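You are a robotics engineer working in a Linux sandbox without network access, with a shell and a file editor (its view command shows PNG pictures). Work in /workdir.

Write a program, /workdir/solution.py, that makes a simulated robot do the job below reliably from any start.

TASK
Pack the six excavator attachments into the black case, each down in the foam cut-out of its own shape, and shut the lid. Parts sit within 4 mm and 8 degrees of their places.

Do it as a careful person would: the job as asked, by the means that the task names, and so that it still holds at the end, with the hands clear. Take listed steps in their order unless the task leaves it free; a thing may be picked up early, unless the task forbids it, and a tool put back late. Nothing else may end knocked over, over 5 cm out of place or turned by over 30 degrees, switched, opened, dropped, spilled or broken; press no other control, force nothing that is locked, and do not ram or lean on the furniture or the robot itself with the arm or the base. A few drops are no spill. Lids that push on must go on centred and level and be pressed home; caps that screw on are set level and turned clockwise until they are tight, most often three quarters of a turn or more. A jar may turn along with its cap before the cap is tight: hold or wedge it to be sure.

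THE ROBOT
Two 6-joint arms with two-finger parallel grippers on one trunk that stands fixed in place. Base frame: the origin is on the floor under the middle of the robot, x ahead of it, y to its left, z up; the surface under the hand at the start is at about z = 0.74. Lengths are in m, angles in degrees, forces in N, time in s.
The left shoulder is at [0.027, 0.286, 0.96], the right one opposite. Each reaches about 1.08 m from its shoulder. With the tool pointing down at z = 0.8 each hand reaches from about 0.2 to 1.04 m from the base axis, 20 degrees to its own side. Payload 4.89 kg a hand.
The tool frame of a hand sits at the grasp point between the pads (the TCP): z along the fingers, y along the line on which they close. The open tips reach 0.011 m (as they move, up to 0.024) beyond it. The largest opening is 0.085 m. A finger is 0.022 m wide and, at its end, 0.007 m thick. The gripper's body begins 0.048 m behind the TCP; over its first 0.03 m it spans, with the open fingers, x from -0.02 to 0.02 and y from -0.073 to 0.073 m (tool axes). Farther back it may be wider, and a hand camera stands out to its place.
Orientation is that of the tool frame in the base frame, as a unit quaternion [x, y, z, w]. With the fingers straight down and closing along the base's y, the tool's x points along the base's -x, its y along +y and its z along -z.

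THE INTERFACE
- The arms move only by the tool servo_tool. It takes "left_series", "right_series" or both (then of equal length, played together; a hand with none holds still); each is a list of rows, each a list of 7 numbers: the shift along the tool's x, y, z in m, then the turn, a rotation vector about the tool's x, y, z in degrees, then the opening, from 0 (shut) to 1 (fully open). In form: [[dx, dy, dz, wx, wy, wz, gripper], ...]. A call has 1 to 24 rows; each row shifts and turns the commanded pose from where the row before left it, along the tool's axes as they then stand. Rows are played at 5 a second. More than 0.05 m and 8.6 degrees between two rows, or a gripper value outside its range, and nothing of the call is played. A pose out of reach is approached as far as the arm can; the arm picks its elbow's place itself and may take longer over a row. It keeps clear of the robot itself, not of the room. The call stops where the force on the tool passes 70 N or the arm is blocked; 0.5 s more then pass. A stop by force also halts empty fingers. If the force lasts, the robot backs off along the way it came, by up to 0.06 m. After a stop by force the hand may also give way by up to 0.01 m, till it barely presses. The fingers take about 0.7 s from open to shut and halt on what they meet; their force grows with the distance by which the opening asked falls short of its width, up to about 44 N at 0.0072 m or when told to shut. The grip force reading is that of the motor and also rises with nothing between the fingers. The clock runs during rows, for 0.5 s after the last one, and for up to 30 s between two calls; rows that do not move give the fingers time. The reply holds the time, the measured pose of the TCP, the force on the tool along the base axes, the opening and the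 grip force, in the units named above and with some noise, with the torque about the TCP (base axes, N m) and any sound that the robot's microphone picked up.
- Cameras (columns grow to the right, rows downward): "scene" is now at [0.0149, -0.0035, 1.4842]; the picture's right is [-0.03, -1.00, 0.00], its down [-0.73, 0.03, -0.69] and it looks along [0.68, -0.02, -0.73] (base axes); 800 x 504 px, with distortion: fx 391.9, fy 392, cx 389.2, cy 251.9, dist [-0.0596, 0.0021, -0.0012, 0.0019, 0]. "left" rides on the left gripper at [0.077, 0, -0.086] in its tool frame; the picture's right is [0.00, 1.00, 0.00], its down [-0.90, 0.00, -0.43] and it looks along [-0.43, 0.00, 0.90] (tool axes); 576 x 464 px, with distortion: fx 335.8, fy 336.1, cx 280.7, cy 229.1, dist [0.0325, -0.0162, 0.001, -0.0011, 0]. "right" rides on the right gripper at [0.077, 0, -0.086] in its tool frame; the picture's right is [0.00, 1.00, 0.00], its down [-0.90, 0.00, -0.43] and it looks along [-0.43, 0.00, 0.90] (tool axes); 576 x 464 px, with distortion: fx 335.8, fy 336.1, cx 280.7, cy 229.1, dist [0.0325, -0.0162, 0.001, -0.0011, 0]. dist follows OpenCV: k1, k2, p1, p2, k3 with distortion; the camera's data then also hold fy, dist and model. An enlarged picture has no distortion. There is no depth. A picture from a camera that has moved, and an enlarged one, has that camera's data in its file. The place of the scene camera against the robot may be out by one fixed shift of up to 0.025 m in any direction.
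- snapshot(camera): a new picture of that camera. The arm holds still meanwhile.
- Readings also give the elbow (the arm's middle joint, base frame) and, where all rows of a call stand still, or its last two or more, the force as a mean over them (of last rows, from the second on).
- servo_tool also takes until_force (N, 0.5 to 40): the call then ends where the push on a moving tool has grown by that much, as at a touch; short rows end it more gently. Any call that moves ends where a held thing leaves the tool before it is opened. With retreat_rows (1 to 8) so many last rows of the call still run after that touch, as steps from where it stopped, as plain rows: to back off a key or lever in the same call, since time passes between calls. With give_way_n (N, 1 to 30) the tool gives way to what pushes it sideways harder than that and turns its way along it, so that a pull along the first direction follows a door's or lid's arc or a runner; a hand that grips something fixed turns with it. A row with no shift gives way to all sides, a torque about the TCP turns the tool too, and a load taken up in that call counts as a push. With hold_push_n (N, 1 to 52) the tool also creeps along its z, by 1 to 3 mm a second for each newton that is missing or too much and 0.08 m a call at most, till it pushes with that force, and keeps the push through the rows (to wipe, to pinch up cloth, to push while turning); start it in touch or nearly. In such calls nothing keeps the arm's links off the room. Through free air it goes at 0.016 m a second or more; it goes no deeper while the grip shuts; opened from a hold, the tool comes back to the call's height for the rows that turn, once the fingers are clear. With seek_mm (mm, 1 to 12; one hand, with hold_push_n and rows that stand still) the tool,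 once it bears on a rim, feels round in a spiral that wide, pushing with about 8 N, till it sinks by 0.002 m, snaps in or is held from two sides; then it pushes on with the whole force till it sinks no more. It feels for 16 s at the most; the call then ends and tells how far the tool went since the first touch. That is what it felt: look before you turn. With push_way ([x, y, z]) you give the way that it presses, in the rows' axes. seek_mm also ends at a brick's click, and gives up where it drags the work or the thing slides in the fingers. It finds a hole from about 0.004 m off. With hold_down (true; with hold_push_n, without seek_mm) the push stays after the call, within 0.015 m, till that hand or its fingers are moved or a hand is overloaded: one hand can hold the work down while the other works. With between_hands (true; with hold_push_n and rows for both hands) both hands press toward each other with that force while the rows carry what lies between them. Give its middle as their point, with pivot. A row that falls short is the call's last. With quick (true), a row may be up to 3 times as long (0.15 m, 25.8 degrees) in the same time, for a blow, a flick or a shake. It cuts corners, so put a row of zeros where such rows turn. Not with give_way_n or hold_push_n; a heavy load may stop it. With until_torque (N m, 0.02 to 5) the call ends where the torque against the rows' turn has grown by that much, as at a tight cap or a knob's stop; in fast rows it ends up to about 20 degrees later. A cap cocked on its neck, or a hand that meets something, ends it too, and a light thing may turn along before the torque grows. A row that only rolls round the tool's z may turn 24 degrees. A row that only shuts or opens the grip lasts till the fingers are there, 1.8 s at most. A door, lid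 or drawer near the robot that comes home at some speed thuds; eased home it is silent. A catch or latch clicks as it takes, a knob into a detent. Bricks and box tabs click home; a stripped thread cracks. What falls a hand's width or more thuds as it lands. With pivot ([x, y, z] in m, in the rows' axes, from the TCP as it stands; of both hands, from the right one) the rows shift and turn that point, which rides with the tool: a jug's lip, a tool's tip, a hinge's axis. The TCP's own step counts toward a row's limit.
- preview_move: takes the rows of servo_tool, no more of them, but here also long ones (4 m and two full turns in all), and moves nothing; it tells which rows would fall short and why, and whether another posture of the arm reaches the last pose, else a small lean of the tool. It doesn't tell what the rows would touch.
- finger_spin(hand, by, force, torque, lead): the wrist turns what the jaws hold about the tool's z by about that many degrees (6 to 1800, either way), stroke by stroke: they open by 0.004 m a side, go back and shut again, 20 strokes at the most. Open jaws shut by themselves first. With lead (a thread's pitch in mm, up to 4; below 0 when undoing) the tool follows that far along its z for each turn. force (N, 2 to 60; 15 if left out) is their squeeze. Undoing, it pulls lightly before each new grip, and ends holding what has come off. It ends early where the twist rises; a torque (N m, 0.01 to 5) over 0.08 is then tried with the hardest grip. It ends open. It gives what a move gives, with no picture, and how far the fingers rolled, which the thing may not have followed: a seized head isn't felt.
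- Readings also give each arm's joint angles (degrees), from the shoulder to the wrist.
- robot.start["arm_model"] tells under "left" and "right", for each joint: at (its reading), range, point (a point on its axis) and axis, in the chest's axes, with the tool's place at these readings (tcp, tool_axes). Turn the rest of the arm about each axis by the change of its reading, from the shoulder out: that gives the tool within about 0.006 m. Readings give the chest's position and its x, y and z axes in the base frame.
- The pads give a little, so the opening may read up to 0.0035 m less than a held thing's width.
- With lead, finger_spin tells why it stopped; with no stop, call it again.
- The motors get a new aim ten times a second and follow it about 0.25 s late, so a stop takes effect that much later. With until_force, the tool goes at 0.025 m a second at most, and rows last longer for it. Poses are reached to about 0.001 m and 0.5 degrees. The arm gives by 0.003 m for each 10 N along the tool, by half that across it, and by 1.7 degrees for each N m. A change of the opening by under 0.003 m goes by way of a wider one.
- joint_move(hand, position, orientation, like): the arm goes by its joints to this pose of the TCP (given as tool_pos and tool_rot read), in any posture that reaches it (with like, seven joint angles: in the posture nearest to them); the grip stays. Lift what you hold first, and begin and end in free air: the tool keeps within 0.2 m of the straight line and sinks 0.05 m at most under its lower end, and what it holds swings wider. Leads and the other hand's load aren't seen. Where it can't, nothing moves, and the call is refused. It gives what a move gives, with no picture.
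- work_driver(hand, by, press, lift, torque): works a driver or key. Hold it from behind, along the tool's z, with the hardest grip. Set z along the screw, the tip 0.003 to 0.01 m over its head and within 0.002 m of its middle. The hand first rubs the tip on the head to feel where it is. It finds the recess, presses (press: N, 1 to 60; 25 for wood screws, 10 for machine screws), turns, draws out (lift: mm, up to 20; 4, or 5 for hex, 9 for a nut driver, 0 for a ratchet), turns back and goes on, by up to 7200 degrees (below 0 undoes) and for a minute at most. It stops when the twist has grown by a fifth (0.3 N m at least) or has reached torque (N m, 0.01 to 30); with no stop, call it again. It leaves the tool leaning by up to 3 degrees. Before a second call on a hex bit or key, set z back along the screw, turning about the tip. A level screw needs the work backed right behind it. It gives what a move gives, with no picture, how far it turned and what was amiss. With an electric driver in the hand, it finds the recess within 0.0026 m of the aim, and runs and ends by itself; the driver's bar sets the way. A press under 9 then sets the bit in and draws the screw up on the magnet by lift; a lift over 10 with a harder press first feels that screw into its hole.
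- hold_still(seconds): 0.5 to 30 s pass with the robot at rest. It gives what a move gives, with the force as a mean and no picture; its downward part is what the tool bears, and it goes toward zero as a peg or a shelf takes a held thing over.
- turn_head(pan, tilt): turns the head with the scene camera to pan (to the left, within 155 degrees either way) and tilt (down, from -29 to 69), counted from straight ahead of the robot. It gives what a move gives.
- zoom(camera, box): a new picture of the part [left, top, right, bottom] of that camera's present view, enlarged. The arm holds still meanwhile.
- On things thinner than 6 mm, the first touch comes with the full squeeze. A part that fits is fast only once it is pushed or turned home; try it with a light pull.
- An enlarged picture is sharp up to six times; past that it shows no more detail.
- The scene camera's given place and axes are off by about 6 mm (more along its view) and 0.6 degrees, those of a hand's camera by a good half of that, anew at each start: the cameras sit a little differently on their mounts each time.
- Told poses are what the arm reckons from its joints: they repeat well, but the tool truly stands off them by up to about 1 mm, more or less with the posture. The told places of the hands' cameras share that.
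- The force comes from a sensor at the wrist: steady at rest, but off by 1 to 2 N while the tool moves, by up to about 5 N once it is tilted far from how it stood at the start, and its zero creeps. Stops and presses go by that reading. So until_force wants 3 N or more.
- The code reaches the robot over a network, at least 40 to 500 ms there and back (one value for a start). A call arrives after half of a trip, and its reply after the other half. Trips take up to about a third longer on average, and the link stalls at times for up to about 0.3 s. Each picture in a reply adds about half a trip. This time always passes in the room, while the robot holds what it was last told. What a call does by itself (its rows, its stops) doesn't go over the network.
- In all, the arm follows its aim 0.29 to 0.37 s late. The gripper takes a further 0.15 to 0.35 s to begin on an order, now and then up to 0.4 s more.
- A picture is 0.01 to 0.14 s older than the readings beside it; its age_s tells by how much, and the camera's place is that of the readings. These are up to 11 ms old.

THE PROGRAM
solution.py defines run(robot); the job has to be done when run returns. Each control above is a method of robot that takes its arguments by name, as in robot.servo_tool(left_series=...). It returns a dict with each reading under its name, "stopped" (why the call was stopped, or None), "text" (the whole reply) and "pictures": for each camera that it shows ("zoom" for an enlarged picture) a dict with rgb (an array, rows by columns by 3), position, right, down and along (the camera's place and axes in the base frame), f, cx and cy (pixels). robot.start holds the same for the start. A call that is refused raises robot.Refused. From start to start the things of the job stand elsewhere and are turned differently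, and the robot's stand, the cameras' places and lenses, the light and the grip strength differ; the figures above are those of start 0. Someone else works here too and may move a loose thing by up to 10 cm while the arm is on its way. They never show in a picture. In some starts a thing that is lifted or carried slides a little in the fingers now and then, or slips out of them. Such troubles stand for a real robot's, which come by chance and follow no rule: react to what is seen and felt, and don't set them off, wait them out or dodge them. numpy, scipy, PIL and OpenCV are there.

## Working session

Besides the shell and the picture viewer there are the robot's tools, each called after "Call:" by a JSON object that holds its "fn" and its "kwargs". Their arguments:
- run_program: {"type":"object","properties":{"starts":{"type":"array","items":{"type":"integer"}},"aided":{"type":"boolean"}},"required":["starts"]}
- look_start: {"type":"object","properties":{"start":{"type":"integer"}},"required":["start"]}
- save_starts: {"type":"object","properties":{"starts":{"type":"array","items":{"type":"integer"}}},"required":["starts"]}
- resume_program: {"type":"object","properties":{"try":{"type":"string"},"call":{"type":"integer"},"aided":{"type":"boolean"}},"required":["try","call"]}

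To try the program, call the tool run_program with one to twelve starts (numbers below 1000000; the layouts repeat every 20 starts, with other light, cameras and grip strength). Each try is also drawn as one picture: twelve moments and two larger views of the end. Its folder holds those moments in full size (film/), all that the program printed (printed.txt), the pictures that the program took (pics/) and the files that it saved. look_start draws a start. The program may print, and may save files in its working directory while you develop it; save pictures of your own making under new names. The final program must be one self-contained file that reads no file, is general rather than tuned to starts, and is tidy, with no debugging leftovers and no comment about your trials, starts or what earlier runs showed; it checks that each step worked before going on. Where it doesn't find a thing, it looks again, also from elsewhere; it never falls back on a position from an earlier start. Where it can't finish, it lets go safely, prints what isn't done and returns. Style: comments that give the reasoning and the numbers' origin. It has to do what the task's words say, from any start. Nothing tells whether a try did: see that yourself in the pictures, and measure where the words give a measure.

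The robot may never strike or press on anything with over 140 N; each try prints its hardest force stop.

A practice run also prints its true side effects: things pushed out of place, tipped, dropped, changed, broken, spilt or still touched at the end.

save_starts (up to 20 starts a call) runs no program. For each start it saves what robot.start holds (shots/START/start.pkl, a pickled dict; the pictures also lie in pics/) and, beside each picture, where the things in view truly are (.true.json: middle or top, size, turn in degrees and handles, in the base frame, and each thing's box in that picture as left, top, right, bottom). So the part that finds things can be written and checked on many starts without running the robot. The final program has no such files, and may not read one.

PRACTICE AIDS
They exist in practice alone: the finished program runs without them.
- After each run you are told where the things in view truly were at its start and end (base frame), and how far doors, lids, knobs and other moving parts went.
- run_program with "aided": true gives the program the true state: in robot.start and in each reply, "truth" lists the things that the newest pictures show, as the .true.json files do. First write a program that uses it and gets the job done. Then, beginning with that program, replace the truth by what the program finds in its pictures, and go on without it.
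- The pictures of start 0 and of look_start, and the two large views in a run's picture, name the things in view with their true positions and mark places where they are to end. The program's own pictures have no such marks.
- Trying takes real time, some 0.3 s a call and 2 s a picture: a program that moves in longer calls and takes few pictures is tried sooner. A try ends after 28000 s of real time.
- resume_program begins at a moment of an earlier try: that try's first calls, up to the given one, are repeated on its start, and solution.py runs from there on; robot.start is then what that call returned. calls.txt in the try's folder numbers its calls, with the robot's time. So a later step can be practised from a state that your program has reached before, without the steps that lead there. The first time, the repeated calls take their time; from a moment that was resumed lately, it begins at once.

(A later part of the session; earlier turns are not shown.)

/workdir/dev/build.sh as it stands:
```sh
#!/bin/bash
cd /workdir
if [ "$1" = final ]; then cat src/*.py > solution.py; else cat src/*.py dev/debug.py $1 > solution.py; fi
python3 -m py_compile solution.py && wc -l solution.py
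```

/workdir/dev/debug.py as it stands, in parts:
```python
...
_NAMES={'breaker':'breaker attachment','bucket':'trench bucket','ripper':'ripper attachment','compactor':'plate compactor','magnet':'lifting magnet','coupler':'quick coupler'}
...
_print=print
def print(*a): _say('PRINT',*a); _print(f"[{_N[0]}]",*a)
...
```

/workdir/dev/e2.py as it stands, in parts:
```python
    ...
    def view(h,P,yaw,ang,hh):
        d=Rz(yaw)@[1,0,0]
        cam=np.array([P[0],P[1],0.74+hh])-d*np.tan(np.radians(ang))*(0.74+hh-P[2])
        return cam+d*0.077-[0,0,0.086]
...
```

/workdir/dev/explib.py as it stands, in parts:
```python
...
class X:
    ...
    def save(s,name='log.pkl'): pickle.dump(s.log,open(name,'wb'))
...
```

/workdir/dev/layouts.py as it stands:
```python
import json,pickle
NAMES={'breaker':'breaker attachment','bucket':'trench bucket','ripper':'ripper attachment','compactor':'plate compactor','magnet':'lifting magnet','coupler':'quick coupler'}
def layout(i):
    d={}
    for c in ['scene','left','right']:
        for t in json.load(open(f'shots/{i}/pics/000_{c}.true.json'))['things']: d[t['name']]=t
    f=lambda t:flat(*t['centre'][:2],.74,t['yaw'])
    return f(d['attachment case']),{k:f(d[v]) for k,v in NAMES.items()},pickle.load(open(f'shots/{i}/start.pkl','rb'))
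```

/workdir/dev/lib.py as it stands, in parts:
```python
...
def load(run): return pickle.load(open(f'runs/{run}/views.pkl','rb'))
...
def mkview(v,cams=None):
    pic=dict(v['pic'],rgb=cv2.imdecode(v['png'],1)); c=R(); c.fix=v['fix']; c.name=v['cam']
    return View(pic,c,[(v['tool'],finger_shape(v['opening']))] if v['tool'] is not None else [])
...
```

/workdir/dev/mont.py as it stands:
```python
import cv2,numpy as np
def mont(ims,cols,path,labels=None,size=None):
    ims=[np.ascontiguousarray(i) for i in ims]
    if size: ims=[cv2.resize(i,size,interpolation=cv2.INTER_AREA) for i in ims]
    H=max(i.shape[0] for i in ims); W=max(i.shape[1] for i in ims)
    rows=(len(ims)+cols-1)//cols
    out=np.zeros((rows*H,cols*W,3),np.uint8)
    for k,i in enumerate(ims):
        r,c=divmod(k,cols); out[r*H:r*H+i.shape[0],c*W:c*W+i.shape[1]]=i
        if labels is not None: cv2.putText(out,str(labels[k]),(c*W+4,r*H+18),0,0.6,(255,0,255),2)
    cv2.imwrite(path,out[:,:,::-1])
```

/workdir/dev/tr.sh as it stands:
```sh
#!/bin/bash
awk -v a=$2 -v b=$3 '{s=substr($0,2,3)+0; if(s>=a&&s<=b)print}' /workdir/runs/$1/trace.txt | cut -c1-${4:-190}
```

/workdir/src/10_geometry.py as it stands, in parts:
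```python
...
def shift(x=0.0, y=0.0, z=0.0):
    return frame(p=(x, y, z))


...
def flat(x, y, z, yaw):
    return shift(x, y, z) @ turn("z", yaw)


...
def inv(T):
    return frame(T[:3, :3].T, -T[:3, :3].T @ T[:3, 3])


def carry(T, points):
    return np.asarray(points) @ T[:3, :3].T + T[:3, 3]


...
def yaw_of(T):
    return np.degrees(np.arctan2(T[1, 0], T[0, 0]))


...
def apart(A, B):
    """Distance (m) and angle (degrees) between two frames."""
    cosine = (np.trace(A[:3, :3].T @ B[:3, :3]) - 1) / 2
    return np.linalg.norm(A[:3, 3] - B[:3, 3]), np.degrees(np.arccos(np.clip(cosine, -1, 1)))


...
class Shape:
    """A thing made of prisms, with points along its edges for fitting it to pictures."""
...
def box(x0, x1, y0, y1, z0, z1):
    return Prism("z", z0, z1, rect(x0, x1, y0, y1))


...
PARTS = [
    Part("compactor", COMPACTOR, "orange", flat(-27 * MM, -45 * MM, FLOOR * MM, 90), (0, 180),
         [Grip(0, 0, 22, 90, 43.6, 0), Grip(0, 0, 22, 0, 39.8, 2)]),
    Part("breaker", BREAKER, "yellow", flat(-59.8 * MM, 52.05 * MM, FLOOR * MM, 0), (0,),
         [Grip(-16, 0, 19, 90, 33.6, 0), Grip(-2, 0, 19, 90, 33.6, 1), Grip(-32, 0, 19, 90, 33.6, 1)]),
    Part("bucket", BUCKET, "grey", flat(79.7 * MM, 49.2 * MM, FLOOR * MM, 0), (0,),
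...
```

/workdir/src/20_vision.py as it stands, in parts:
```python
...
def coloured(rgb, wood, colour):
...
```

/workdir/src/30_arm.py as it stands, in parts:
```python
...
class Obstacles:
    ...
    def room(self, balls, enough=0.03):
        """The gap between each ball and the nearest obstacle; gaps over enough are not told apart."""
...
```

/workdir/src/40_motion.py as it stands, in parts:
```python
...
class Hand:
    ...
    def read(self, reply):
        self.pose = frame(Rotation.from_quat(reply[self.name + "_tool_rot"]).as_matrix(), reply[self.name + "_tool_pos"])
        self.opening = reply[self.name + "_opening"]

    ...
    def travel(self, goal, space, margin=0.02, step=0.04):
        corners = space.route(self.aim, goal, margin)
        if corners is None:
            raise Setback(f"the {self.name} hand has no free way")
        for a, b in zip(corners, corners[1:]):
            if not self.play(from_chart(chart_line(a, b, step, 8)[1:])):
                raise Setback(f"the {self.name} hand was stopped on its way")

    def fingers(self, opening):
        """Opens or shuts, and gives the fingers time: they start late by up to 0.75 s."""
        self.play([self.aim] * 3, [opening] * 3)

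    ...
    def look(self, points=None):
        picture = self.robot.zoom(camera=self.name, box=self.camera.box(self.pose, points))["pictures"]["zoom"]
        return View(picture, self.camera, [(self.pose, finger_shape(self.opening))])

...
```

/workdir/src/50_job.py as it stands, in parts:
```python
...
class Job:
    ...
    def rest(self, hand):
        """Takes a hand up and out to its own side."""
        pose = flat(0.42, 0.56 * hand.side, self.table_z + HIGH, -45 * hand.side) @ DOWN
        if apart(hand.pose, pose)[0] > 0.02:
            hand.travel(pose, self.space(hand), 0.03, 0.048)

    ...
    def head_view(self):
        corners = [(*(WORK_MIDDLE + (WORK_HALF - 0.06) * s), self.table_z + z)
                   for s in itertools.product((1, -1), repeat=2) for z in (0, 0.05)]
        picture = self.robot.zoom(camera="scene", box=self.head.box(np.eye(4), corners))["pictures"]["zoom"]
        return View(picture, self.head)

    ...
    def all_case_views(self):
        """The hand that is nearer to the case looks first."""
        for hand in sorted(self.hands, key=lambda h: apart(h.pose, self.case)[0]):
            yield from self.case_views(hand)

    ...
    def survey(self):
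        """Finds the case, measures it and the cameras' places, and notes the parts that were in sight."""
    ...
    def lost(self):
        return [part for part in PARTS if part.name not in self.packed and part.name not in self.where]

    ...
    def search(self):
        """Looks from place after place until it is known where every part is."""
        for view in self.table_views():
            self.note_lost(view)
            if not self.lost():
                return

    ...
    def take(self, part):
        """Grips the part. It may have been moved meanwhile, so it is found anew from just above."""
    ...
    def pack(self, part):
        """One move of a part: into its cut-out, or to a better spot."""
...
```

```bash
cd /workdir && dev/tr.sh 008_start7 20 50 220; grep -h "heard\|leant\|reach" runs/008_*/trace.txt | cut -c1-260
```

```text
[ 20   45.0]    servo left 18 uf None pos [0.7164, -0.0416, 1.0266] F [-0.6, -2.0, 0.2] op 0.0851 0.2  
[ 21   45.0] view 8 left
[ 21   45.0]   fit find_case foam sup 0.85 n 1458 (730.1 -63.5 738.9 yaw -175.9 tilt 0.2) moved [-1.2 0.5 -1.1 0.1 -0.2 -0.7]
[ 21   45.0]   fit find_case foam sup 0.10 n 1207 (874.2 -39.0 741.5 yaw -163.4 tilt 0.4) moved [-1.3 0.3 1.5 -0.3 0.3 -0.3]
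[ 21   45.0]   fit find_case foam sup 0.10 n 1397 (824.2 -28.2 737.9 yaw -130.2 tilt 0.1) moved [1.2 0.2 -2.1 -0.1 -0.0 1.0]
[ 21   45.0]   fit survey foam sup 0.85 n 1480 (730.1 -63.5 738.9 yaw -175.9 tilt 0.2) moved [0.0 0.0 0.0 0.0 0.0 -0.0]
[ 21   45.0]   sight 0 compactor (614.3 -431.2 740.0 yaw 69.7 tilt 0.2) 0.75/0.81 ([0.615, -0.431, 0.763], 70.0, 0, None)
[ 21   45.0]   sight 2 compactor (615.9 -430.4 740.0 yaw 69.5 tilt 0.5) 0.78/0.81 ([0.615, -0.431, 0.763], 70.0, 0, None)
[ 21   45.0]   sight 0 breaker (744.1 222.7 739.9 yaw -107.3 tilt 0.1) 0.82/0.73 ([0.743, 0.222, 0.756], -107.0, 0, None)
[ 21   45.0]   sight 1 breaker (742.0 221.8 739.7 yaw -107.5 tilt 0.2) 0.87/0.74 ([0.743, 0.222, 0.756], -107.0, 0, None)
[ 21   45.0]   sight 2 bucket (733.9 -278.9 740.0 yaw 173.5 tilt 0.3) 0.93/0.67 ([0.732, -0.279, 0.757], 174.0, 0, None)
[ 21   45.0]   sight 0 ripper (556.1 -261.7 739.9 yaw -92.8 tilt 0.0) 0.79/0.74 ([0.556, -0.262, 0.756], -92.0, 0, None)
[ 21   45.0]   sight 2 ripper (557.9 -261.2 739.8 yaw -92.4 tilt 0.1) 0.86/0.66 ([0.556, -0.262, 0.756], -92.0, 0, None)
[ 21   45.0]   sight 0 coupler (560.7 348.9 739.8 yaw -162.2 tilt 0.1) 0.87/0.80 ([0.559, 0.347, 0.756], -162.0, 0, None)
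[ 21   45.0]   sight 1 coupler (555.1 345.3 740.0 yaw -162.5 tilt 0.4) 0.87/0.60 ([0.559, 0.347, 0.756], -162.0, 0, None)
[ 21   45.0]   sight 0 magnet (572.1 173.3 739.8 yaw 2.1 tilt 0.1) 0.88/0.88 ([0.571, 0.172, 0.762], 94.0, 0, None)
[ 21   45.0]   sight 1 magnet (570.4 172.0 739.6 yaw 1.8 tilt 0.0) 0.88/0.83 ([0.571, 0.172, 0.762], 94.0, 0, None)
[ 21   45.0]   sight 2 magnet (573.5 173.3 739.9 yaw -0.8 tilt 0.1) 0.87/1.00 ([0.571, 0.172, 0.762], 94.0, 0, None)
[ 21   45.0] SURVEY case (729.1 -63.0 740.0 yaw -175.6 tilt 0.0) ([0.729, -0.063, 0.756], -175.0, 0, None) ['[1.4 0.7 -0.9 -0.0 -0.0 -0.2]', '[0.1 4.1 -0.8 -0.0 0.1 0.4]', '[1.0 7.2 -4.9 -0.3 0.2 0.4]'] {'compactor': '(6
[ 21   45.0] CHOOSE compactor ('right', 0, np.float64(1.6), '(617.0 -426.5 785.6 yaw -110.6 tilt 10.3)', '(752.4 -12.2 797.8 yaw -85.6 tilt 10.0)', False)
[ 22   54.7]    servo left 24 uf None pos [0.4204, 0.5598, 1.1506] F [-0.5, -0.8, -0.1] op 0.0851 0.1  
[ 23   56.9]    servo right 4 uf None pos [0.4205, -0.5596, 1.1508] F [0.4, 0.2, 0.0] op 0.0584 0.1  
[ 24   59.8]    servo right 11 uf None pos [0.6201, -0.4173, 0.8395] F [0.0, -0.4, -0.2] op 0.0584 0.0  
[ 25   59.8] view 9 right
[ 25   59.8]   sight 9 compactor (616.0 -430.1 739.7 yaw 69.7 tilt 0.3) 0.88/0.83 ([0.615, -0.431, 0.763], 70.0, 0, None)
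[ 25   59.8] CHOOSE compactor ('right', 0, np.float64(0.1), '(617.3 -426.3 785.3 yaw -110.3 tilt 10.3)', '(752.4 -12.2 797.8 yaw -85.6 tilt 10.0)', False)
[ 26   61.6]    servo right 2 uf None pos [0.6211, -0.4177, 0.8397] F [0.3, -0.1, 0.1] op 0.0584 0.0  
[ 27   64.7]    servo right 3 uf 6 pos [0.6178, -0.4268, 0.7859] F [0.6, 0.4, -0.1] op 0.0581 0.1  
[ 28   64.7] view 10 right
[ 28   64.7]   fit take compactor sup 0.85 n 813 (616.1 -429.9 739.8 yaw 69.7 tilt 0.2) moved [0.3 0.0 0.1 -0.1 -0.2 -0.0]
[ 29   67.1]    servo right 4 uf None pos [0.6178, -0.4268, 0.7859] F [0.3, 0.0, 0.1] op 0.0441 29.5  
[ 30   68.7]    servo right 4 uf None pos [0.6175, -0.427, 0.8057] F [0.4, 0.0, -3.5] op 0.0441 29.8  
[ 31   71.7]    servo right 10 uf None pos [0.4609, -0.2716, 0.8436] F [0.1, -0.2, -0.2] op 0.0 23.9 stopped in row 10 (right hand): the held thing left the tool; the commanded 
[ 32   73.2]    servo right 4 uf None pos [0.462, -0.2723, 0.8828] F [0.3, 0.3, -0.7] op 0.0 24.5  
[ 32   73.2] PRINT Setback: the compactor slipped out
[ 33   75.3]    servo right 5 uf None pos [0.5089, -0.1589, 0.9894] F [0.3, -0.7, -1.1] op 0.0 24.2  
[ 34   77.9]    servo right 9 uf None pos [0.7486, -0.0968, 1.0243] F [-0.4, -0.5, 0.1] op 0.0 24.0  
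[ 35   77.9] view 11 right
[ 35   77.9]   fit find_case foam sup 0.79 n 1248 (729.5 -62.2 739.7 yaw -175.6 tilt 0.0) moved [0.6 0.1 -0.2 0.0 -0.0 0.0]
[ 35   77.9]   fit find_case foam sup 0.08 n 1079 (872.5 -40.4 741.0 yaw -166.8 tilt 0.1) moved [-2.1 -3.2 1.0 -0.1 0.0 0.9]
[ 35   77.9]   fit find_case foam sup 0.12 n 1068 (723.2 -37.3 741.9 yaw 168.8 tilt 0.5) moved [1.1 -0.5 1.9 -0.4 0.3 0.5]
[ 35   77.9]   fit seated compactor sup 0.37 n 736 (755.8 -11.8 753.0 yaw -87.5 tilt 8.4) moved [-3.2 3.0 1.1 6.3 5.6 -2.2]
[ 35   77.9] SEATED compactor False ([0.546, -0.368, 0.763], 83.0, 0, None) goal (753.0 -15.2 752.2 yaw -85.6 tilt 0.0)
[ 36   77.9] view 12 scene
[ 36   77.9]   sight 12 compactor (545.5 -367.6 740.0 yaw 83.2 tilt 0.0) 0.78/0.74 ([0.546, -0.368, 0.763], 83.0, 0, None)
[ 36   77.9] CHOOSE breaker ('left', 0, np.float64(3.2), '(745.5 233.3 783.5 yaw -107.5 tilt 9.9)', '(805.1 -108.6 796.0 yaw -175.6 tilt 10.0)', False)
[ 37   82.3]    servo right 14 uf None pos [0.4206, -0.5583, 1.1526] F [0.2, 0.0, 0.5] op 0.0 23.8  
[ 38   84.4]    servo left 4 uf None pos [0.4205, 0.5597, 1.1504] F [-0.5, -0.6, 0.0] op 0.0473 0.1  
[ 39   88.5]    servo left 17 uf None pos [0.7416, 0.2246, 0.8372] F [-0.7, -0.4, 0.4] op 0.0473 0.0  
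[ 40   88.5] view 13 left
[ 40   88.5]   sight 13 breaker (743.1 221.7 740.7 yaw -107.5 tilt 0.3) 0.88/0.89 ([0.743, 0.222, 0.756], -107.0, 0, None)
[ 40   88.5] CHOOSE breaker ('left', 0, np.float64(1.7), '(746.6 233.3 784.4 yaw -107.5 tilt 9.8)', '(805.1 -108.6 796.0 yaw -175.6 tilt 10.0)', False)
[ 41   90.2]    servo left 2 uf None pos [0.7436, 0.2245, 0.8382] F [-0.5, -0.3, 0.2] op 0.0473 0.2  
[ 42   93.3]    servo left 3 uf 6 pos [0.7468, 0.2333, 0.7841] F [-0.4, -0.3, 0.7] op 0.0473 0.0  
[ 43   93.3] view 14 left
[ 43   93.3]   fit take breaker sup 0.88 n 879 (742.5 221.4 741.0 yaw -107.6 tilt 0.4) moved [0.5 -0.4 0.3 -0.0 -0.2 -0.0]
[ 44   95.6]    servo left 4 uf None pos [0.7467, 0.2331, 0.7843] F [-0.7, -0.3, 0.8] op 0.0339 30.3  
[ 45   97.2]    servo left 4 uf None pos [0.7462, 0.2334, 0.8037] F [-0.3, -0.2, -3.5] op 0.0339 29.8  
[ 46   99.8]    servo left 7 uf None pos [0.75, 0.0796, 0.8496] F [-0.1, 0.2, -3.9] op 0.0339 30.0  
[ 47  102.5]    servo left 10 uf None pos [0.8047, -0.1091, 0.8251] F [-0.5, -0.8, -3.1] op 0.0339 29.6  
[ 48  102.5] view 15 left
[ 48  102.5]   hold change [-0.6 -0.2 -0.5 -0.1 0.5 0.2] n 1 sup 0.88
[ 48  102.5]   follow [-0.1 1.1 0.1 0.0 -0.1 -0.0] n 1 sup 0.71
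[ 49  104.0]    servo left 2 uf None pos [0.8044, -0.11, 0.8153] F [-1.2, -1.4, -3.2] op 0.0339 29.6  
[ 50  104.0] view 16 left
[ 50  104.0]   hold change [0.1 0.1 -0.2 0.0 0.2 0.0] n 1 sup 0.87
[ 50  104.0]   follow [-0.3 0.9 0.1 0.0 -0.1 -0.0] n 1 sup 0.71
[181  403.3]    servo left 24 uf 20 pos [0.7764, 0.0322, 0.8085] F [1.4, 4.0, -3.1] op 0.0751 3.3  ['heard: thud']
```

```bash
cd /workdir && dev/tr.sh 008_start8 124 156 220 | grep -v find_case; cat > tmp/a.py <<'E'
exec(open('dev/lib.py').read())
d=load('008_start9'); v=d['views'][23]; view=mkview(v)
print([(f[0],round(f[3],2),f[4],np.round(f[2][:3,3],3),round(yaw_of(f[2]))) for f in v['fits']])
m=coloured(view.rgb,view.wood,'red'); im=view.rgb.copy(); im2=im.copy(); im2[m]=(0,255,0)
print(view.wood)
from PIL import Image
Image.fromarray(np.hstack([im,im2])).save('tmp/a.png')
E
python3 tmp/a.py
```

```text
[124  257.4] view 29 left
[124  257.4]   sight 29 magnet (608.0 330.8 740.4 yaw 2.7 tilt 0.1) 0.93/0.86 ([0.608, 0.33, 0.762], 123.0, 0, None)
[124  257.4] CHOOSE magnet ('left', 0, np.float64(-0.8), '(608.1 330.8 791.5 yaw -177.3 tilt 0.1)', '(691.3 132.9 803.3 yaw 169.6 tilt 0.0)', False)
[125  259.0]    servo left 2 uf None pos [0.6072, 0.3306, 0.8467] F [0.0, 0.0, -0.4] op 0.0364 0.0  
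[126  262.1]    servo left 3 uf 6 pos [0.6073, 0.3307, 0.7912] F [-0.4, 0.0, 0.1] op 0.0364 0.0  
[127  262.1] view 30 left
[127  262.1]   fit take magnet sup 0.83 n 326 (608.2 330.3 740.2 yaw 1.6 tilt 0.1) moved [0.2 -0.5 -0.2 -0.0 -0.2 -1.0]
[128  264.3]    servo left 4 uf None pos [0.6074, 0.3307, 0.7913] F [0.0, 0.3, 0.0] op 0.0216 28.4  
[129  265.8]    servo left 4 uf None pos [0.607, 0.3307, 0.8117] F [0.2, 0.4, -3.7] op 0.0216 28.6  
[130  267.6]    servo left 2 uf None pos [0.6074, 0.3309, 0.8269] F [-0.1, 0.0, -3.2] op 0.0216 28.9  
[131  269.5]    servo left 5 uf None pos [0.6695, 0.2405, 0.8506] F [0.0, 0.5, -0.2] op 0.0 23.2 stopped in row 5 (left hand): the held thing left the tool; the commanded p 
[132  271.1]    servo left 4 uf None pos [0.6693, 0.2403, 0.8909] F [0.2, 0.0, -0.9] op 0.0 23.4  
[132  271.1] PRINT Setback: the magnet slipped out
[133  276.5]    servo left 22 uf None pos [0.8105, 0.1237, 1.0058] F [-0.2, -0.4, -0.4] op 0.0 23.1  
[134  276.5] view 31 left
[134  276.5]   fit seated breaker sup 0.89 n 722 (770.9 10.1 752.5 yaw 169.9 tilt 0.7) moved [-0.6 -0.6 0.4 -0.3 0.4 0.3]
[134  276.5] SEATED breaker True ([0.77, 0.008, 0.768], 169.0, 0, None) goal (770.2 9.7 752.2 yaw 169.6 tilt 0.0)
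[134  276.5]   fit seated bucket sup 0.88 n 261 (633.8 37.6 751.5 yaw 170.2 tilt 0.5) moved [-0.4 -0.0 -0.3 -0.1 0.2 0.6]
[134  276.5] SEATED bucket True ([0.633, 0.037, 0.769], 170.0, 0, None) goal (633.5 37.7 752.2 yaw 169.6 tilt 0.0)
[134  276.5]   fit seated coupler sup 0.85 n 313 (616.5 137.8 752.5 yaw -100.3 tilt 0.5) moved [0.7 -0.3 0.3 -0.5 0.0 0.1]
[134  276.5] SEATED coupler True ([0.616, 0.137, 0.768], -101.0, 0, None) goal (617.0 138.4 752.2 yaw -100.4 tilt 0.0)
[134  276.5]   fit seated magnet sup 0.41 n 256 (693.3 133.4 751.4 yaw 169.6 tilt 3.7) moved [-1.9 -0.8 -0.9 -1.5 3.2 0.1]
[134  276.5] SEATED magnet False ([0.614, 0.322, 0.762], 119.0, 0, None) goal (691.4 133.0 752.2 yaw 169.6 tilt 0.0)
[135  276.5] view 32 scene
[135  276.5]   sight 32 magnet (613.4 322.3 739.8 yaw 2.7 tilt 0.1) 0.88/0.87 ([0.614, 0.322, 0.762], 119.0, 0, None)
[135  276.5] CHOOSE compactor ('left', 1, np.float64(11.9), '(603.5 -144.2 786.4 yaw 135.5 tilt 15.4)', '(761.2 110.0 798.8 yaw 169.6 tilt 15.0)', False)
[136  280.4]    servo left 4 uf None pos [0.8106, 0.1239, 1.0059] F [-0.1, -0.1, -0.3] op 0.0536 0.1  
[137  285.2]    servo left 18 uf None pos [0.5109, -0.0001, 0.9891] F [0.4, 0.2, -0.8] op 0.0536 0.1  
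[138  286.8]    servo left 4 uf None pos [0.4311, -0.0806, 0.9888] F [-0.2, 0.4, -0.2] op 0.0536 0.0  
[139  288.3]    servo left 4 uf None pos [0.4299, -0.1596, 0.9093] F [-0.3, 0.1, -0.1] op 0.0536 0.0  
[140  290.3]    servo left 6 uf None pos [0.6145, -0.1529, 0.8387] F [-0.5, -0.2, -0.2] op 0.0536 0.1  
[141  290.3] view 33 left
[141  290.3]   sight 33 compactor (599.9 -139.1 740.4 yaw 45.3 tilt 0.2) 0.85/0.89 ([0.6, -0.14, 0.763], 45.0, 0, None)
[141  290.3] CHOOSE compactor ('left', 1, np.float64(11.7), '(604.2 -143.2 787.1 yaw 135.2 tilt 15.1)', '(761.2 110.0 798.8 yaw 169.6 tilt 15.0)', False)
[142  292.5]    servo left 2 uf None pos [0.6145, -0.1529, 0.8406] F [0.3, 0.1, -0.6] op 0.054 0.0  
[143  295.6]    servo left 3 uf 6 pos [0.6041, -0.1432, 0.7874] F [0.2, -0.1, -0.1] op 0.0536 0.1  
[144  295.6] view 34 left
[144  295.6]   fit take compactor sup 0.82 n 1007 (600.0 -139.2 740.1 yaw 45.3 tilt 0.1) moved [-0.0 -0.2 -0.3 -0.0 -0.1 0.0]
[145  298.0]    servo left 4 uf None pos [0.604, -0.1427, 0.7875] F [0.4, 0.2, 0.2] op 0.04 28.6  
[146  299.5]    servo left 4 uf None pos [0.6038, -0.1426, 0.8071] F [-0.1, -0.5, -3.6] op 0.04 28.9  
[147  302.8]    servo left 5 uf None pos [0.5102, -0.1602, 0.8195] F [-0.1, -0.1, -0.1] op 0.0 23.5 stopped in row 5 (left hand): the held thing left the tool; the commanded p 
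[148  304.4]    servo left 4 uf None pos [0.5101, -0.1603, 0.8601] F [0.1, 0.2, -0.7] op 0.0 23.5  
[148  304.4] PRINT Setback: the compactor slipped out
[149  306.3]    servo left 3 uf None pos [0.4297, -0.1606, 0.91] F [0.6, -0.1, -0.6] op 0.0 23.5  
[150  307.8]    servo left 4 uf None pos [0.4286, -0.0806, 0.9895] F [0.4, 0.0, -0.8] op 0.0 23.7  
[151  309.8]    servo left 6 uf None pos [0.5903, 0.0804, 0.9924] F [0.0, -0.4, 0.0] op 0.0 23.2  
[152  314.1]    servo left 18 uf None pos [0.8104, 0.1248, 1.0084] F [-0.3, 0.0, -0.2] op 0.0 23.3  
[153  314.1] view 35 left
[153  314.1]   fit seated compactor sup 0.15 n 702 (756.5 110.0 752.2 yaw -101.2 tilt 2.8) moved [0.9 1.3 -0.2 2.3 1.2 -0.8]
[153  314.1] SEATED compactor False ([0.557, -0.142, 0.763], 45.0, 0, None) goal (755.4 111.1 752.2 yaw -100.4 tilt 0.0)
[153  314.1]   fit seated breaker sup 0.90 n 727 (771.1 10.5 753.1 yaw 170.0 tilt 0.9) moved [-0.9 -1.0 1.0 -0.4 0.5 0.4]
[153  314.1] SEATED breaker True ([0.77, 0.008, 0.768], 169.0, 0, None) goal (770.1 9.8 752.2 yaw 169.6 tilt 0.0)
[153  314.1]   fit seated bucket sup 0.89 n 263 (633.9 37.8 751.7 yaw 170.1 tilt 0.5) moved [-0.5 -0.2 -0.2 -0.2 0.2 0.5]
[153  314.1] SEATED bucket True ([0.633, 0.037, 0.769], 170.0, 0, None) goal (633.5 37.8 752.2 yaw 169.6 tilt 0.0)
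[153  314.1]   fit seated coupler sup 0.85 n 313 (616.4 137.9 752.5 yaw -100.3 tilt 0.7) moved [0.7 -0.4 0.3 -0.7 0.1 0.1]
[153  314.1] SEATED coupler True ([0.616, 0.137, 0.768], -101.0, 0, None) goal (617.0 138.5 752.2 yaw -100.4 tilt 0.0)
[154  314.1] view 36 scene
[154  314.1]   sight 36 compactor (557.5 -142.4 739.8 yaw 45.5 tilt 0.2) 0.75/0.73 ([0.557, -0.142, 0.763], 45.0, 0, None)
[154  314.1] CHOOSE ripper ('left', 0, np.float64(2.2), '(688.9 284.9 781.6 yaw 180.0 tilt 0.0)', '(831.7 122.4 793.8 yaw 79.6 tilt 0.0)', False)
[155  317.3]    servo left 4 uf None pos [0.8104, 0.1248, 1.0086] F [-0.4, -0.1, -0.2] op 0.0532 0.0  
[156  322.6]    servo left 22 uf None pos [0.6901, 0.2858, 0.8371] F [-0.3, 0.0, 0.8] op 0.0532 0.0  
[('bucket', np.float64(0.85), 429, array([ 0.688, -0.098,  0.74 ]), -85)]
[ 0.11947393 -0.22738981  5.0998664 ]
```

View /workdir/tmp/a.png

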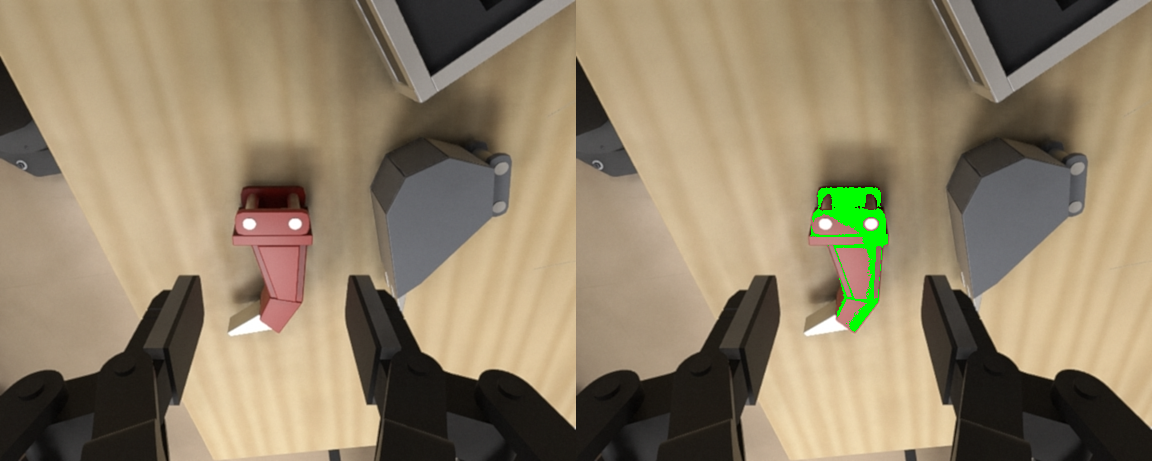

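```bash
cd /workdir && dev/tr.sh 008_start7 168 212 200 | grep -v "find_case\|fit seated\|SEATED" | cut -c1-210; cat dev/g1.py; cat dev/mont.py
```

```text
[168  328.2] view 42 left
[168  328.2]   hold change [0.1 0.1 -0.1 0.2 0.2 -0.1] n 1 sup 0.92
[168  328.2]   follow [-0.0 1.0 -0.1 -0.0 -0.0 0.0] n 1 sup 0.76
[169  329.5]    servo left 2 uf None pos [0.6681, -0.1169, 0.8116] F [-1.1, -0.7, -1.1] op 0.0581 29.2  
[170  333.6]    servo left 16 uf 5 pos [0.6689, -0.1171, 0.7914] F [-1.4, -0.7, 0.5] op 0.0581 29.8 stopped in row 16 (left hand): the force on the tool changed by as much as  
[170  333.6] INSERTED bucket tool z 791.4 nominal 791.1
[171  335.6]    servo left 4 uf None pos [0.6689, -0.1171, 0.7914] F [-0.9, -0.4, -0.3] op 0.0665 0.1  
[172  337.1]    servo left 4 uf None pos [0.6685, -0.1169, 0.831] F [-0.8, -0.7, -1.0] op 0.0665 0.0  
[173  337.1] view 43 left
[173  337.1]   follow [0.0 1.3 0.1 0.0 -0.0 -0.1] n 1 sup 0.74
[173  337.1] CHOOSE ripper ('left', 0, np.float64(3.3), '(733.8 134.6 782.0 yaw -179.0 tilt 5.1)', '(823.7 17.1 794.7 yaw -85.6 tilt 5.0)', False)
[174  339.1]    servo left 4 uf None pos [0.6685, -0.1169, 0.831] F [-1.0, -0.2, -0.9] op 0.0536 0.2  
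[175  341.0]    servo left 5 uf None pos [0.5901, 0.0004, 0.8309] F [-0.8, -0.9, 0.0] op 0.0536 0.1  
[176  343.2]    servo left 7 uf None pos [0.7388, 0.1348, 0.8359] F [-1.1, -0.3, -0.6] op 0.0536 0.1  
[177  343.2] view 44 left
[177  343.2]   sight 44 ripper (701.0 139.7 739.5 yaw -179.2 tilt 0.5) 0.93/0.91 ([0.7, 0.14, 0.756], -179.0, 0, None)
[177  343.2] CHOOSE ripper ('left', 0, np.float64(1.7), '(734.3 135.0 781.8 yaw -179.2 tilt 5.3)', '(823.7 17.1 794.7 yaw -85.6 tilt 5.0)', False)
[178  344.7]    servo left 2 uf None pos [0.74, 0.1348, 0.8357] F [-1.0, -0.1, -0.3] op 0.0536 0.1  
[179  347.9]    servo left 3 uf 6 pos [0.7349, 0.1349, 0.7809] F [-0.6, -0.6, 0.4] op 0.0536 0.1  
[180  347.9] view 45 left
[180  347.9]   fit take ripper sup 0.91 n 661 (701.6 139.4 739.4 yaw -179.1 tilt 0.3) moved [-0.6 0.4 -0.1 0.1 0.2 0.2]
[181  350.0]    servo left 4 uf None pos [0.7349, 0.1349, 0.781] F [-0.9, -0.8, 0.2] op 0.0399 29.9  
[182  351.5]    servo left 4 uf None pos [0.7348, 0.1349, 0.8006] F [-1.2, -0.6, -3.0] op 0.0399 29.7  
[183  355.5]    servo left 13 uf None pos [0.8305, 0.0802, 0.8484] F [-1.2, -0.6, -3.3] op 0.0399 30.1  
[184  357.0]    servo left 4 uf None pos [0.8235, 0.0173, 0.8291] F [-1.1, -0.8, -2.6] op 0.0399 29.8  
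[185  357.0] view 46 left
[185  357.0]   hold change [1.4 -0.2 -1.4 0.2 0.5 -0.0] n 1 sup 0.89
[185  357.0]   follow [0.9 0.4 -0.1 0.0 -0.0 0.0] n 1 sup 0.8
[186  358.6]    servo left 3 uf None pos [0.8218, 0.0172, 0.8142] F [-1.0, -0.8, -2.8] op 0.0399 29.6  
[187  358.6] view 47 left
[187  358.6]   hold change [0.1 -0.1 -0.1 -0.2 0.0 0.0] n 1 sup 0.9
[187  358.6]   follow [1.0 0.6 -0.1 0.0 -0.0 -0.0] n 1 sup 0.92
[188  360.0]    servo left 2 uf None pos [0.8218, 0.0173, 0.8141] F [-1.0, -0.6, -2.5] op 0.0399 29.4  
[189  363.9]    servo left 16 uf 5 pos [0.822, 0.0176, 0.7936] F [-2.4, -0.4, 1.5] op 0.0399 30.2  
[189  363.9] INSERTED ripper tool z 793.6 nominal 794.7
[190  366.1]    servo left 4 uf None pos [0.8219, 0.0177, 0.7937] F [-1.4, -1.0, 0.1] op 0.0483 0.1  
[191  367.6]    servo left 4 uf None pos [0.8221, 0.0173, 0.832] F [-1.2, -0.9, -1.0] op 0.0483 0.1  
[192  367.6] view 48 left
[192  367.6]   follow [0.3 0.1 -1.2 0.0 -0.0 0.0] n 1 sup 0.94
[193  373.6]    servo left 24 uf None pos [0.7901, 0.0267, 0.9705] F [-0.8, -1.7, -0.7] op 0.0483 0.0  
[194  375.7]    servo left 7 uf None pos [0.782, 0.0289, 1.006] F [-0.8, -0.9, -0.4] op 0.0483 0.0  
[195  375.7] view 49 left
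[196  380.4]    servo left 17 uf None pos [0.6255, -0.0618, 1.0065] F [-1.0, -1.5, 0.5] op 0.0483 0.0  
[197  380.4] view 50 left
[198  384.7]    servo left 15 uf None pos [0.4215, 0.5608, 1.1485] F [-1.1, -0.7, 0.2] op 0.0483 0.1  
[199  386.2]    servo right 4 uf None pos [0.4217, -0.5609, 1.1515] F [0.3, 0.1, 0.4] op 0.0486 0.1  
[200  389.7]    servo right 13 uf None pos [0.7407, -0.2372, 1.0294] F [-0.2, -0.6, 0.8] op 0.0486 0.1  
[201  392.4]    servo right 3 uf 6 pos [0.7405, -0.2297, 0.9847] F [0.2, -0.2, 1.0] op 0.0486 0.1  
[202  402.8]    servo right 24 uf 20 pos [0.7236, -0.0248, 0.9268] F [0.9, 1.2, -2.7] op 0.0504 0.1  
[203  410.0]    servo right 24 uf 20 pos [0.7207, 0.022, 0.809] F [1.6, 4.1, -3.2] op 0.0749 2.3  
[204  415.5]    servo right 24 uf 20 pos [0.719, 0.0377, 0.8045] F [1.0, 1.2, -1.6] op 0.0756 0.1  
[205  417.5]    servo right 4 uf None pos [0.7191, 0.0377, 0.8044] F [0.9, 0.7, -1.9] op 0.0851 0.0  
[206  418.8]    servo right 3 uf None pos [0.7167, 0.0662, 0.8444] F [1.1, 0.5, -2.0] op 0.0851 0.1  
[207  420.2]    servo right 2 uf None pos [0.7164, 0.0671, 0.86] F [0.7, 1.0, -2.1] op 0.0851 0.0  
[208  424.4]    servo right 17 uf None pos [0.7268, -0.0798, 0.9588] F [0.4, 0.3, 0.4] op 0.0851 0.1  
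[209  424.4] view 51 right
[210  428.6]    servo right 14 uf None pos [0.4202, -0.5579, 1.1534] F [0.3, -0.7, 0.5] op 0.0851 0.0  
[210  428.6] PRINT All six parts are packed and the lid is shut.
exec(open('dev/lib.py').read())
def surf(shape):
    out=[]
    for p in shape.prisms:
        c=p.corners; rng=np.random.default_rng(0)
        for nrm,off in zip(p.normals,p.offsets):
            f=c[np.abs(c@nrm-off)<1e-6]; w=rng.dirichlet(np.ones(len(f))*.35,1500); out+= [w@f,f]
    return np.vstack(out+[shape.points])
for part in PARTS:
    P=surf(part.shape)
    for g in part.grips+([Grip(-16.2,-8.65,21,42.3,48.3,2)] if part.name=='bucket' else []):
        for lean in (0,15,-15,30,-30):
            G=grip_frame(g,0,lean)@shift(z=tip_reach(g.width*MM)); q=carry(inv(G),P)/MM
            s=''
            for dx in (0,-2,2):
                m=(np.abs(q[:,0]-dx)<11)&(q[:,2]<0)&(q[:,2]>-37.5); y=q[m]
                hi,lo=y[:,1].max(),y[:,1].min()
                s+=f' | w {hi-lo:.1f} mid {(hi+lo)/2:.1f}'
                if dx==0:
                    for c in (y[y[:,1]>hi-.3],y[y[:,1]<lo+.3]): s+=f' x[{c[:,0].min():.0f},{c[:,0].max():.0f}] z[{c[:,2].min():.0f},{c[:,2].max():.0f}]'
            print(part.name[:5],tuple(g)[:5],lean,s)
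import cv2,numpy as np
def mont(ims,cols,path,labels=None,size=None):
    ims=[np.ascontiguousarray(i) for i in ims]
    if size: ims=[cv2.resize(i,size,interpolation=cv2.INTER_AREA) for i in ims]
    H=max(i.shape[0] for i in ims); W=max(i.shape[1] for i in ims)
    rows=(len(ims)+cols-1)//cols
    out=np.zeros((rows*H,cols*W,3),np.uint8)
    for k,i in enumerate(ims):
        r,c=divmod(k,cols); out[r*H:r*H+i.shape[0],c*W:c*W+i.shape[1]]=i
        if labels is not None: cv2.putText(out,str(labels[k]),(c*W+4,r*H+18),0,0.6,(255,0,255),2)
    cv2.imwrite(path,out[:,:,::-1])
```

```bash
cd /workdir && cat > dev/dropdata.py <<'E'

def _collect(robot):
    job=Job(robot); job.survey()
    rng=np.random.default_rng(int(job.case[0,3]*1e6))
    if job.lost(): job.search()
    order=[PARTS[k] for k in rng.permutation(6)]
    extra=[]
    th=job.things
    job.things=lambda but=None: th(but)+extra
    for n,part in enumerate(order):
        try:
            if n==0 and part.name!='bucket': job.pack(part); continue
            move=job.take(part); hand=move.hand
            hand.move(shift(z=.02)@hand.aim,.01)
            space=job.space(hand,load=(move.held,part.shape))
            for _ in range(300):
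                p=rng.uniform(-1,1,2)*(.185,.14)
                if p[1]>.06 or (part.name!='bucket' and abs(p[0])<.135 and abs(p[1])<.09 and rng.random()<.8): continue
                goal=job.case@flat(*p,rng.uniform(.044,.056),yaw_of(inv(job.case)@move.place@move.held)+rng.uniform(-50,50))
                if space.room(goal@inv(move.held))[0]>.011 and all(apart(goal,e[0])[0]>.1 for e in extra): break
            else: goal=shift(z=.04)@move.pick@move.held
            hand.travel(goal@inv(move.held),space,.011,.04)
            hand.fingers(hand.opening+.014); hand.move(shift(z=.04)@hand.aim)
            hand.look(); _VIEWS[-1]['drop']=part.name
            t=_TRUTH[_NAMES[part.name]]
            _print(part.name,np.round(p*1000),'->',np.round(carry(inv(job.case),t['centre'])*1000),t['yaw'],t['tilt'])
            extra.append((flat(*t['centre'][:2],.74,0),Shape([box(-30,30,-30,30,0,(t['centre'][2]-.74)*1000+25)],1.)))
        except Setback as s:
            _print('setback',s)
            for h in job.hands:
                if h.asked==0: h.fingers(h.opening+.01); h.move(shift(z=.04)@h.aim)
    extra[:]=[(a,Shape([box(-30,30,-30,30,0,80)],1.)) for a,_ in extra]
    for v in job.all_case_views(): _VIEWS[-1]['drop']='all'
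    for h in job.hands: job.rest(h)
    job.head_view(); _VIEWS[-1]['drop']='all'
_run=_collect
E
dev/build.sh dev/dropdata.py
```

```text
1572 solution.py
```

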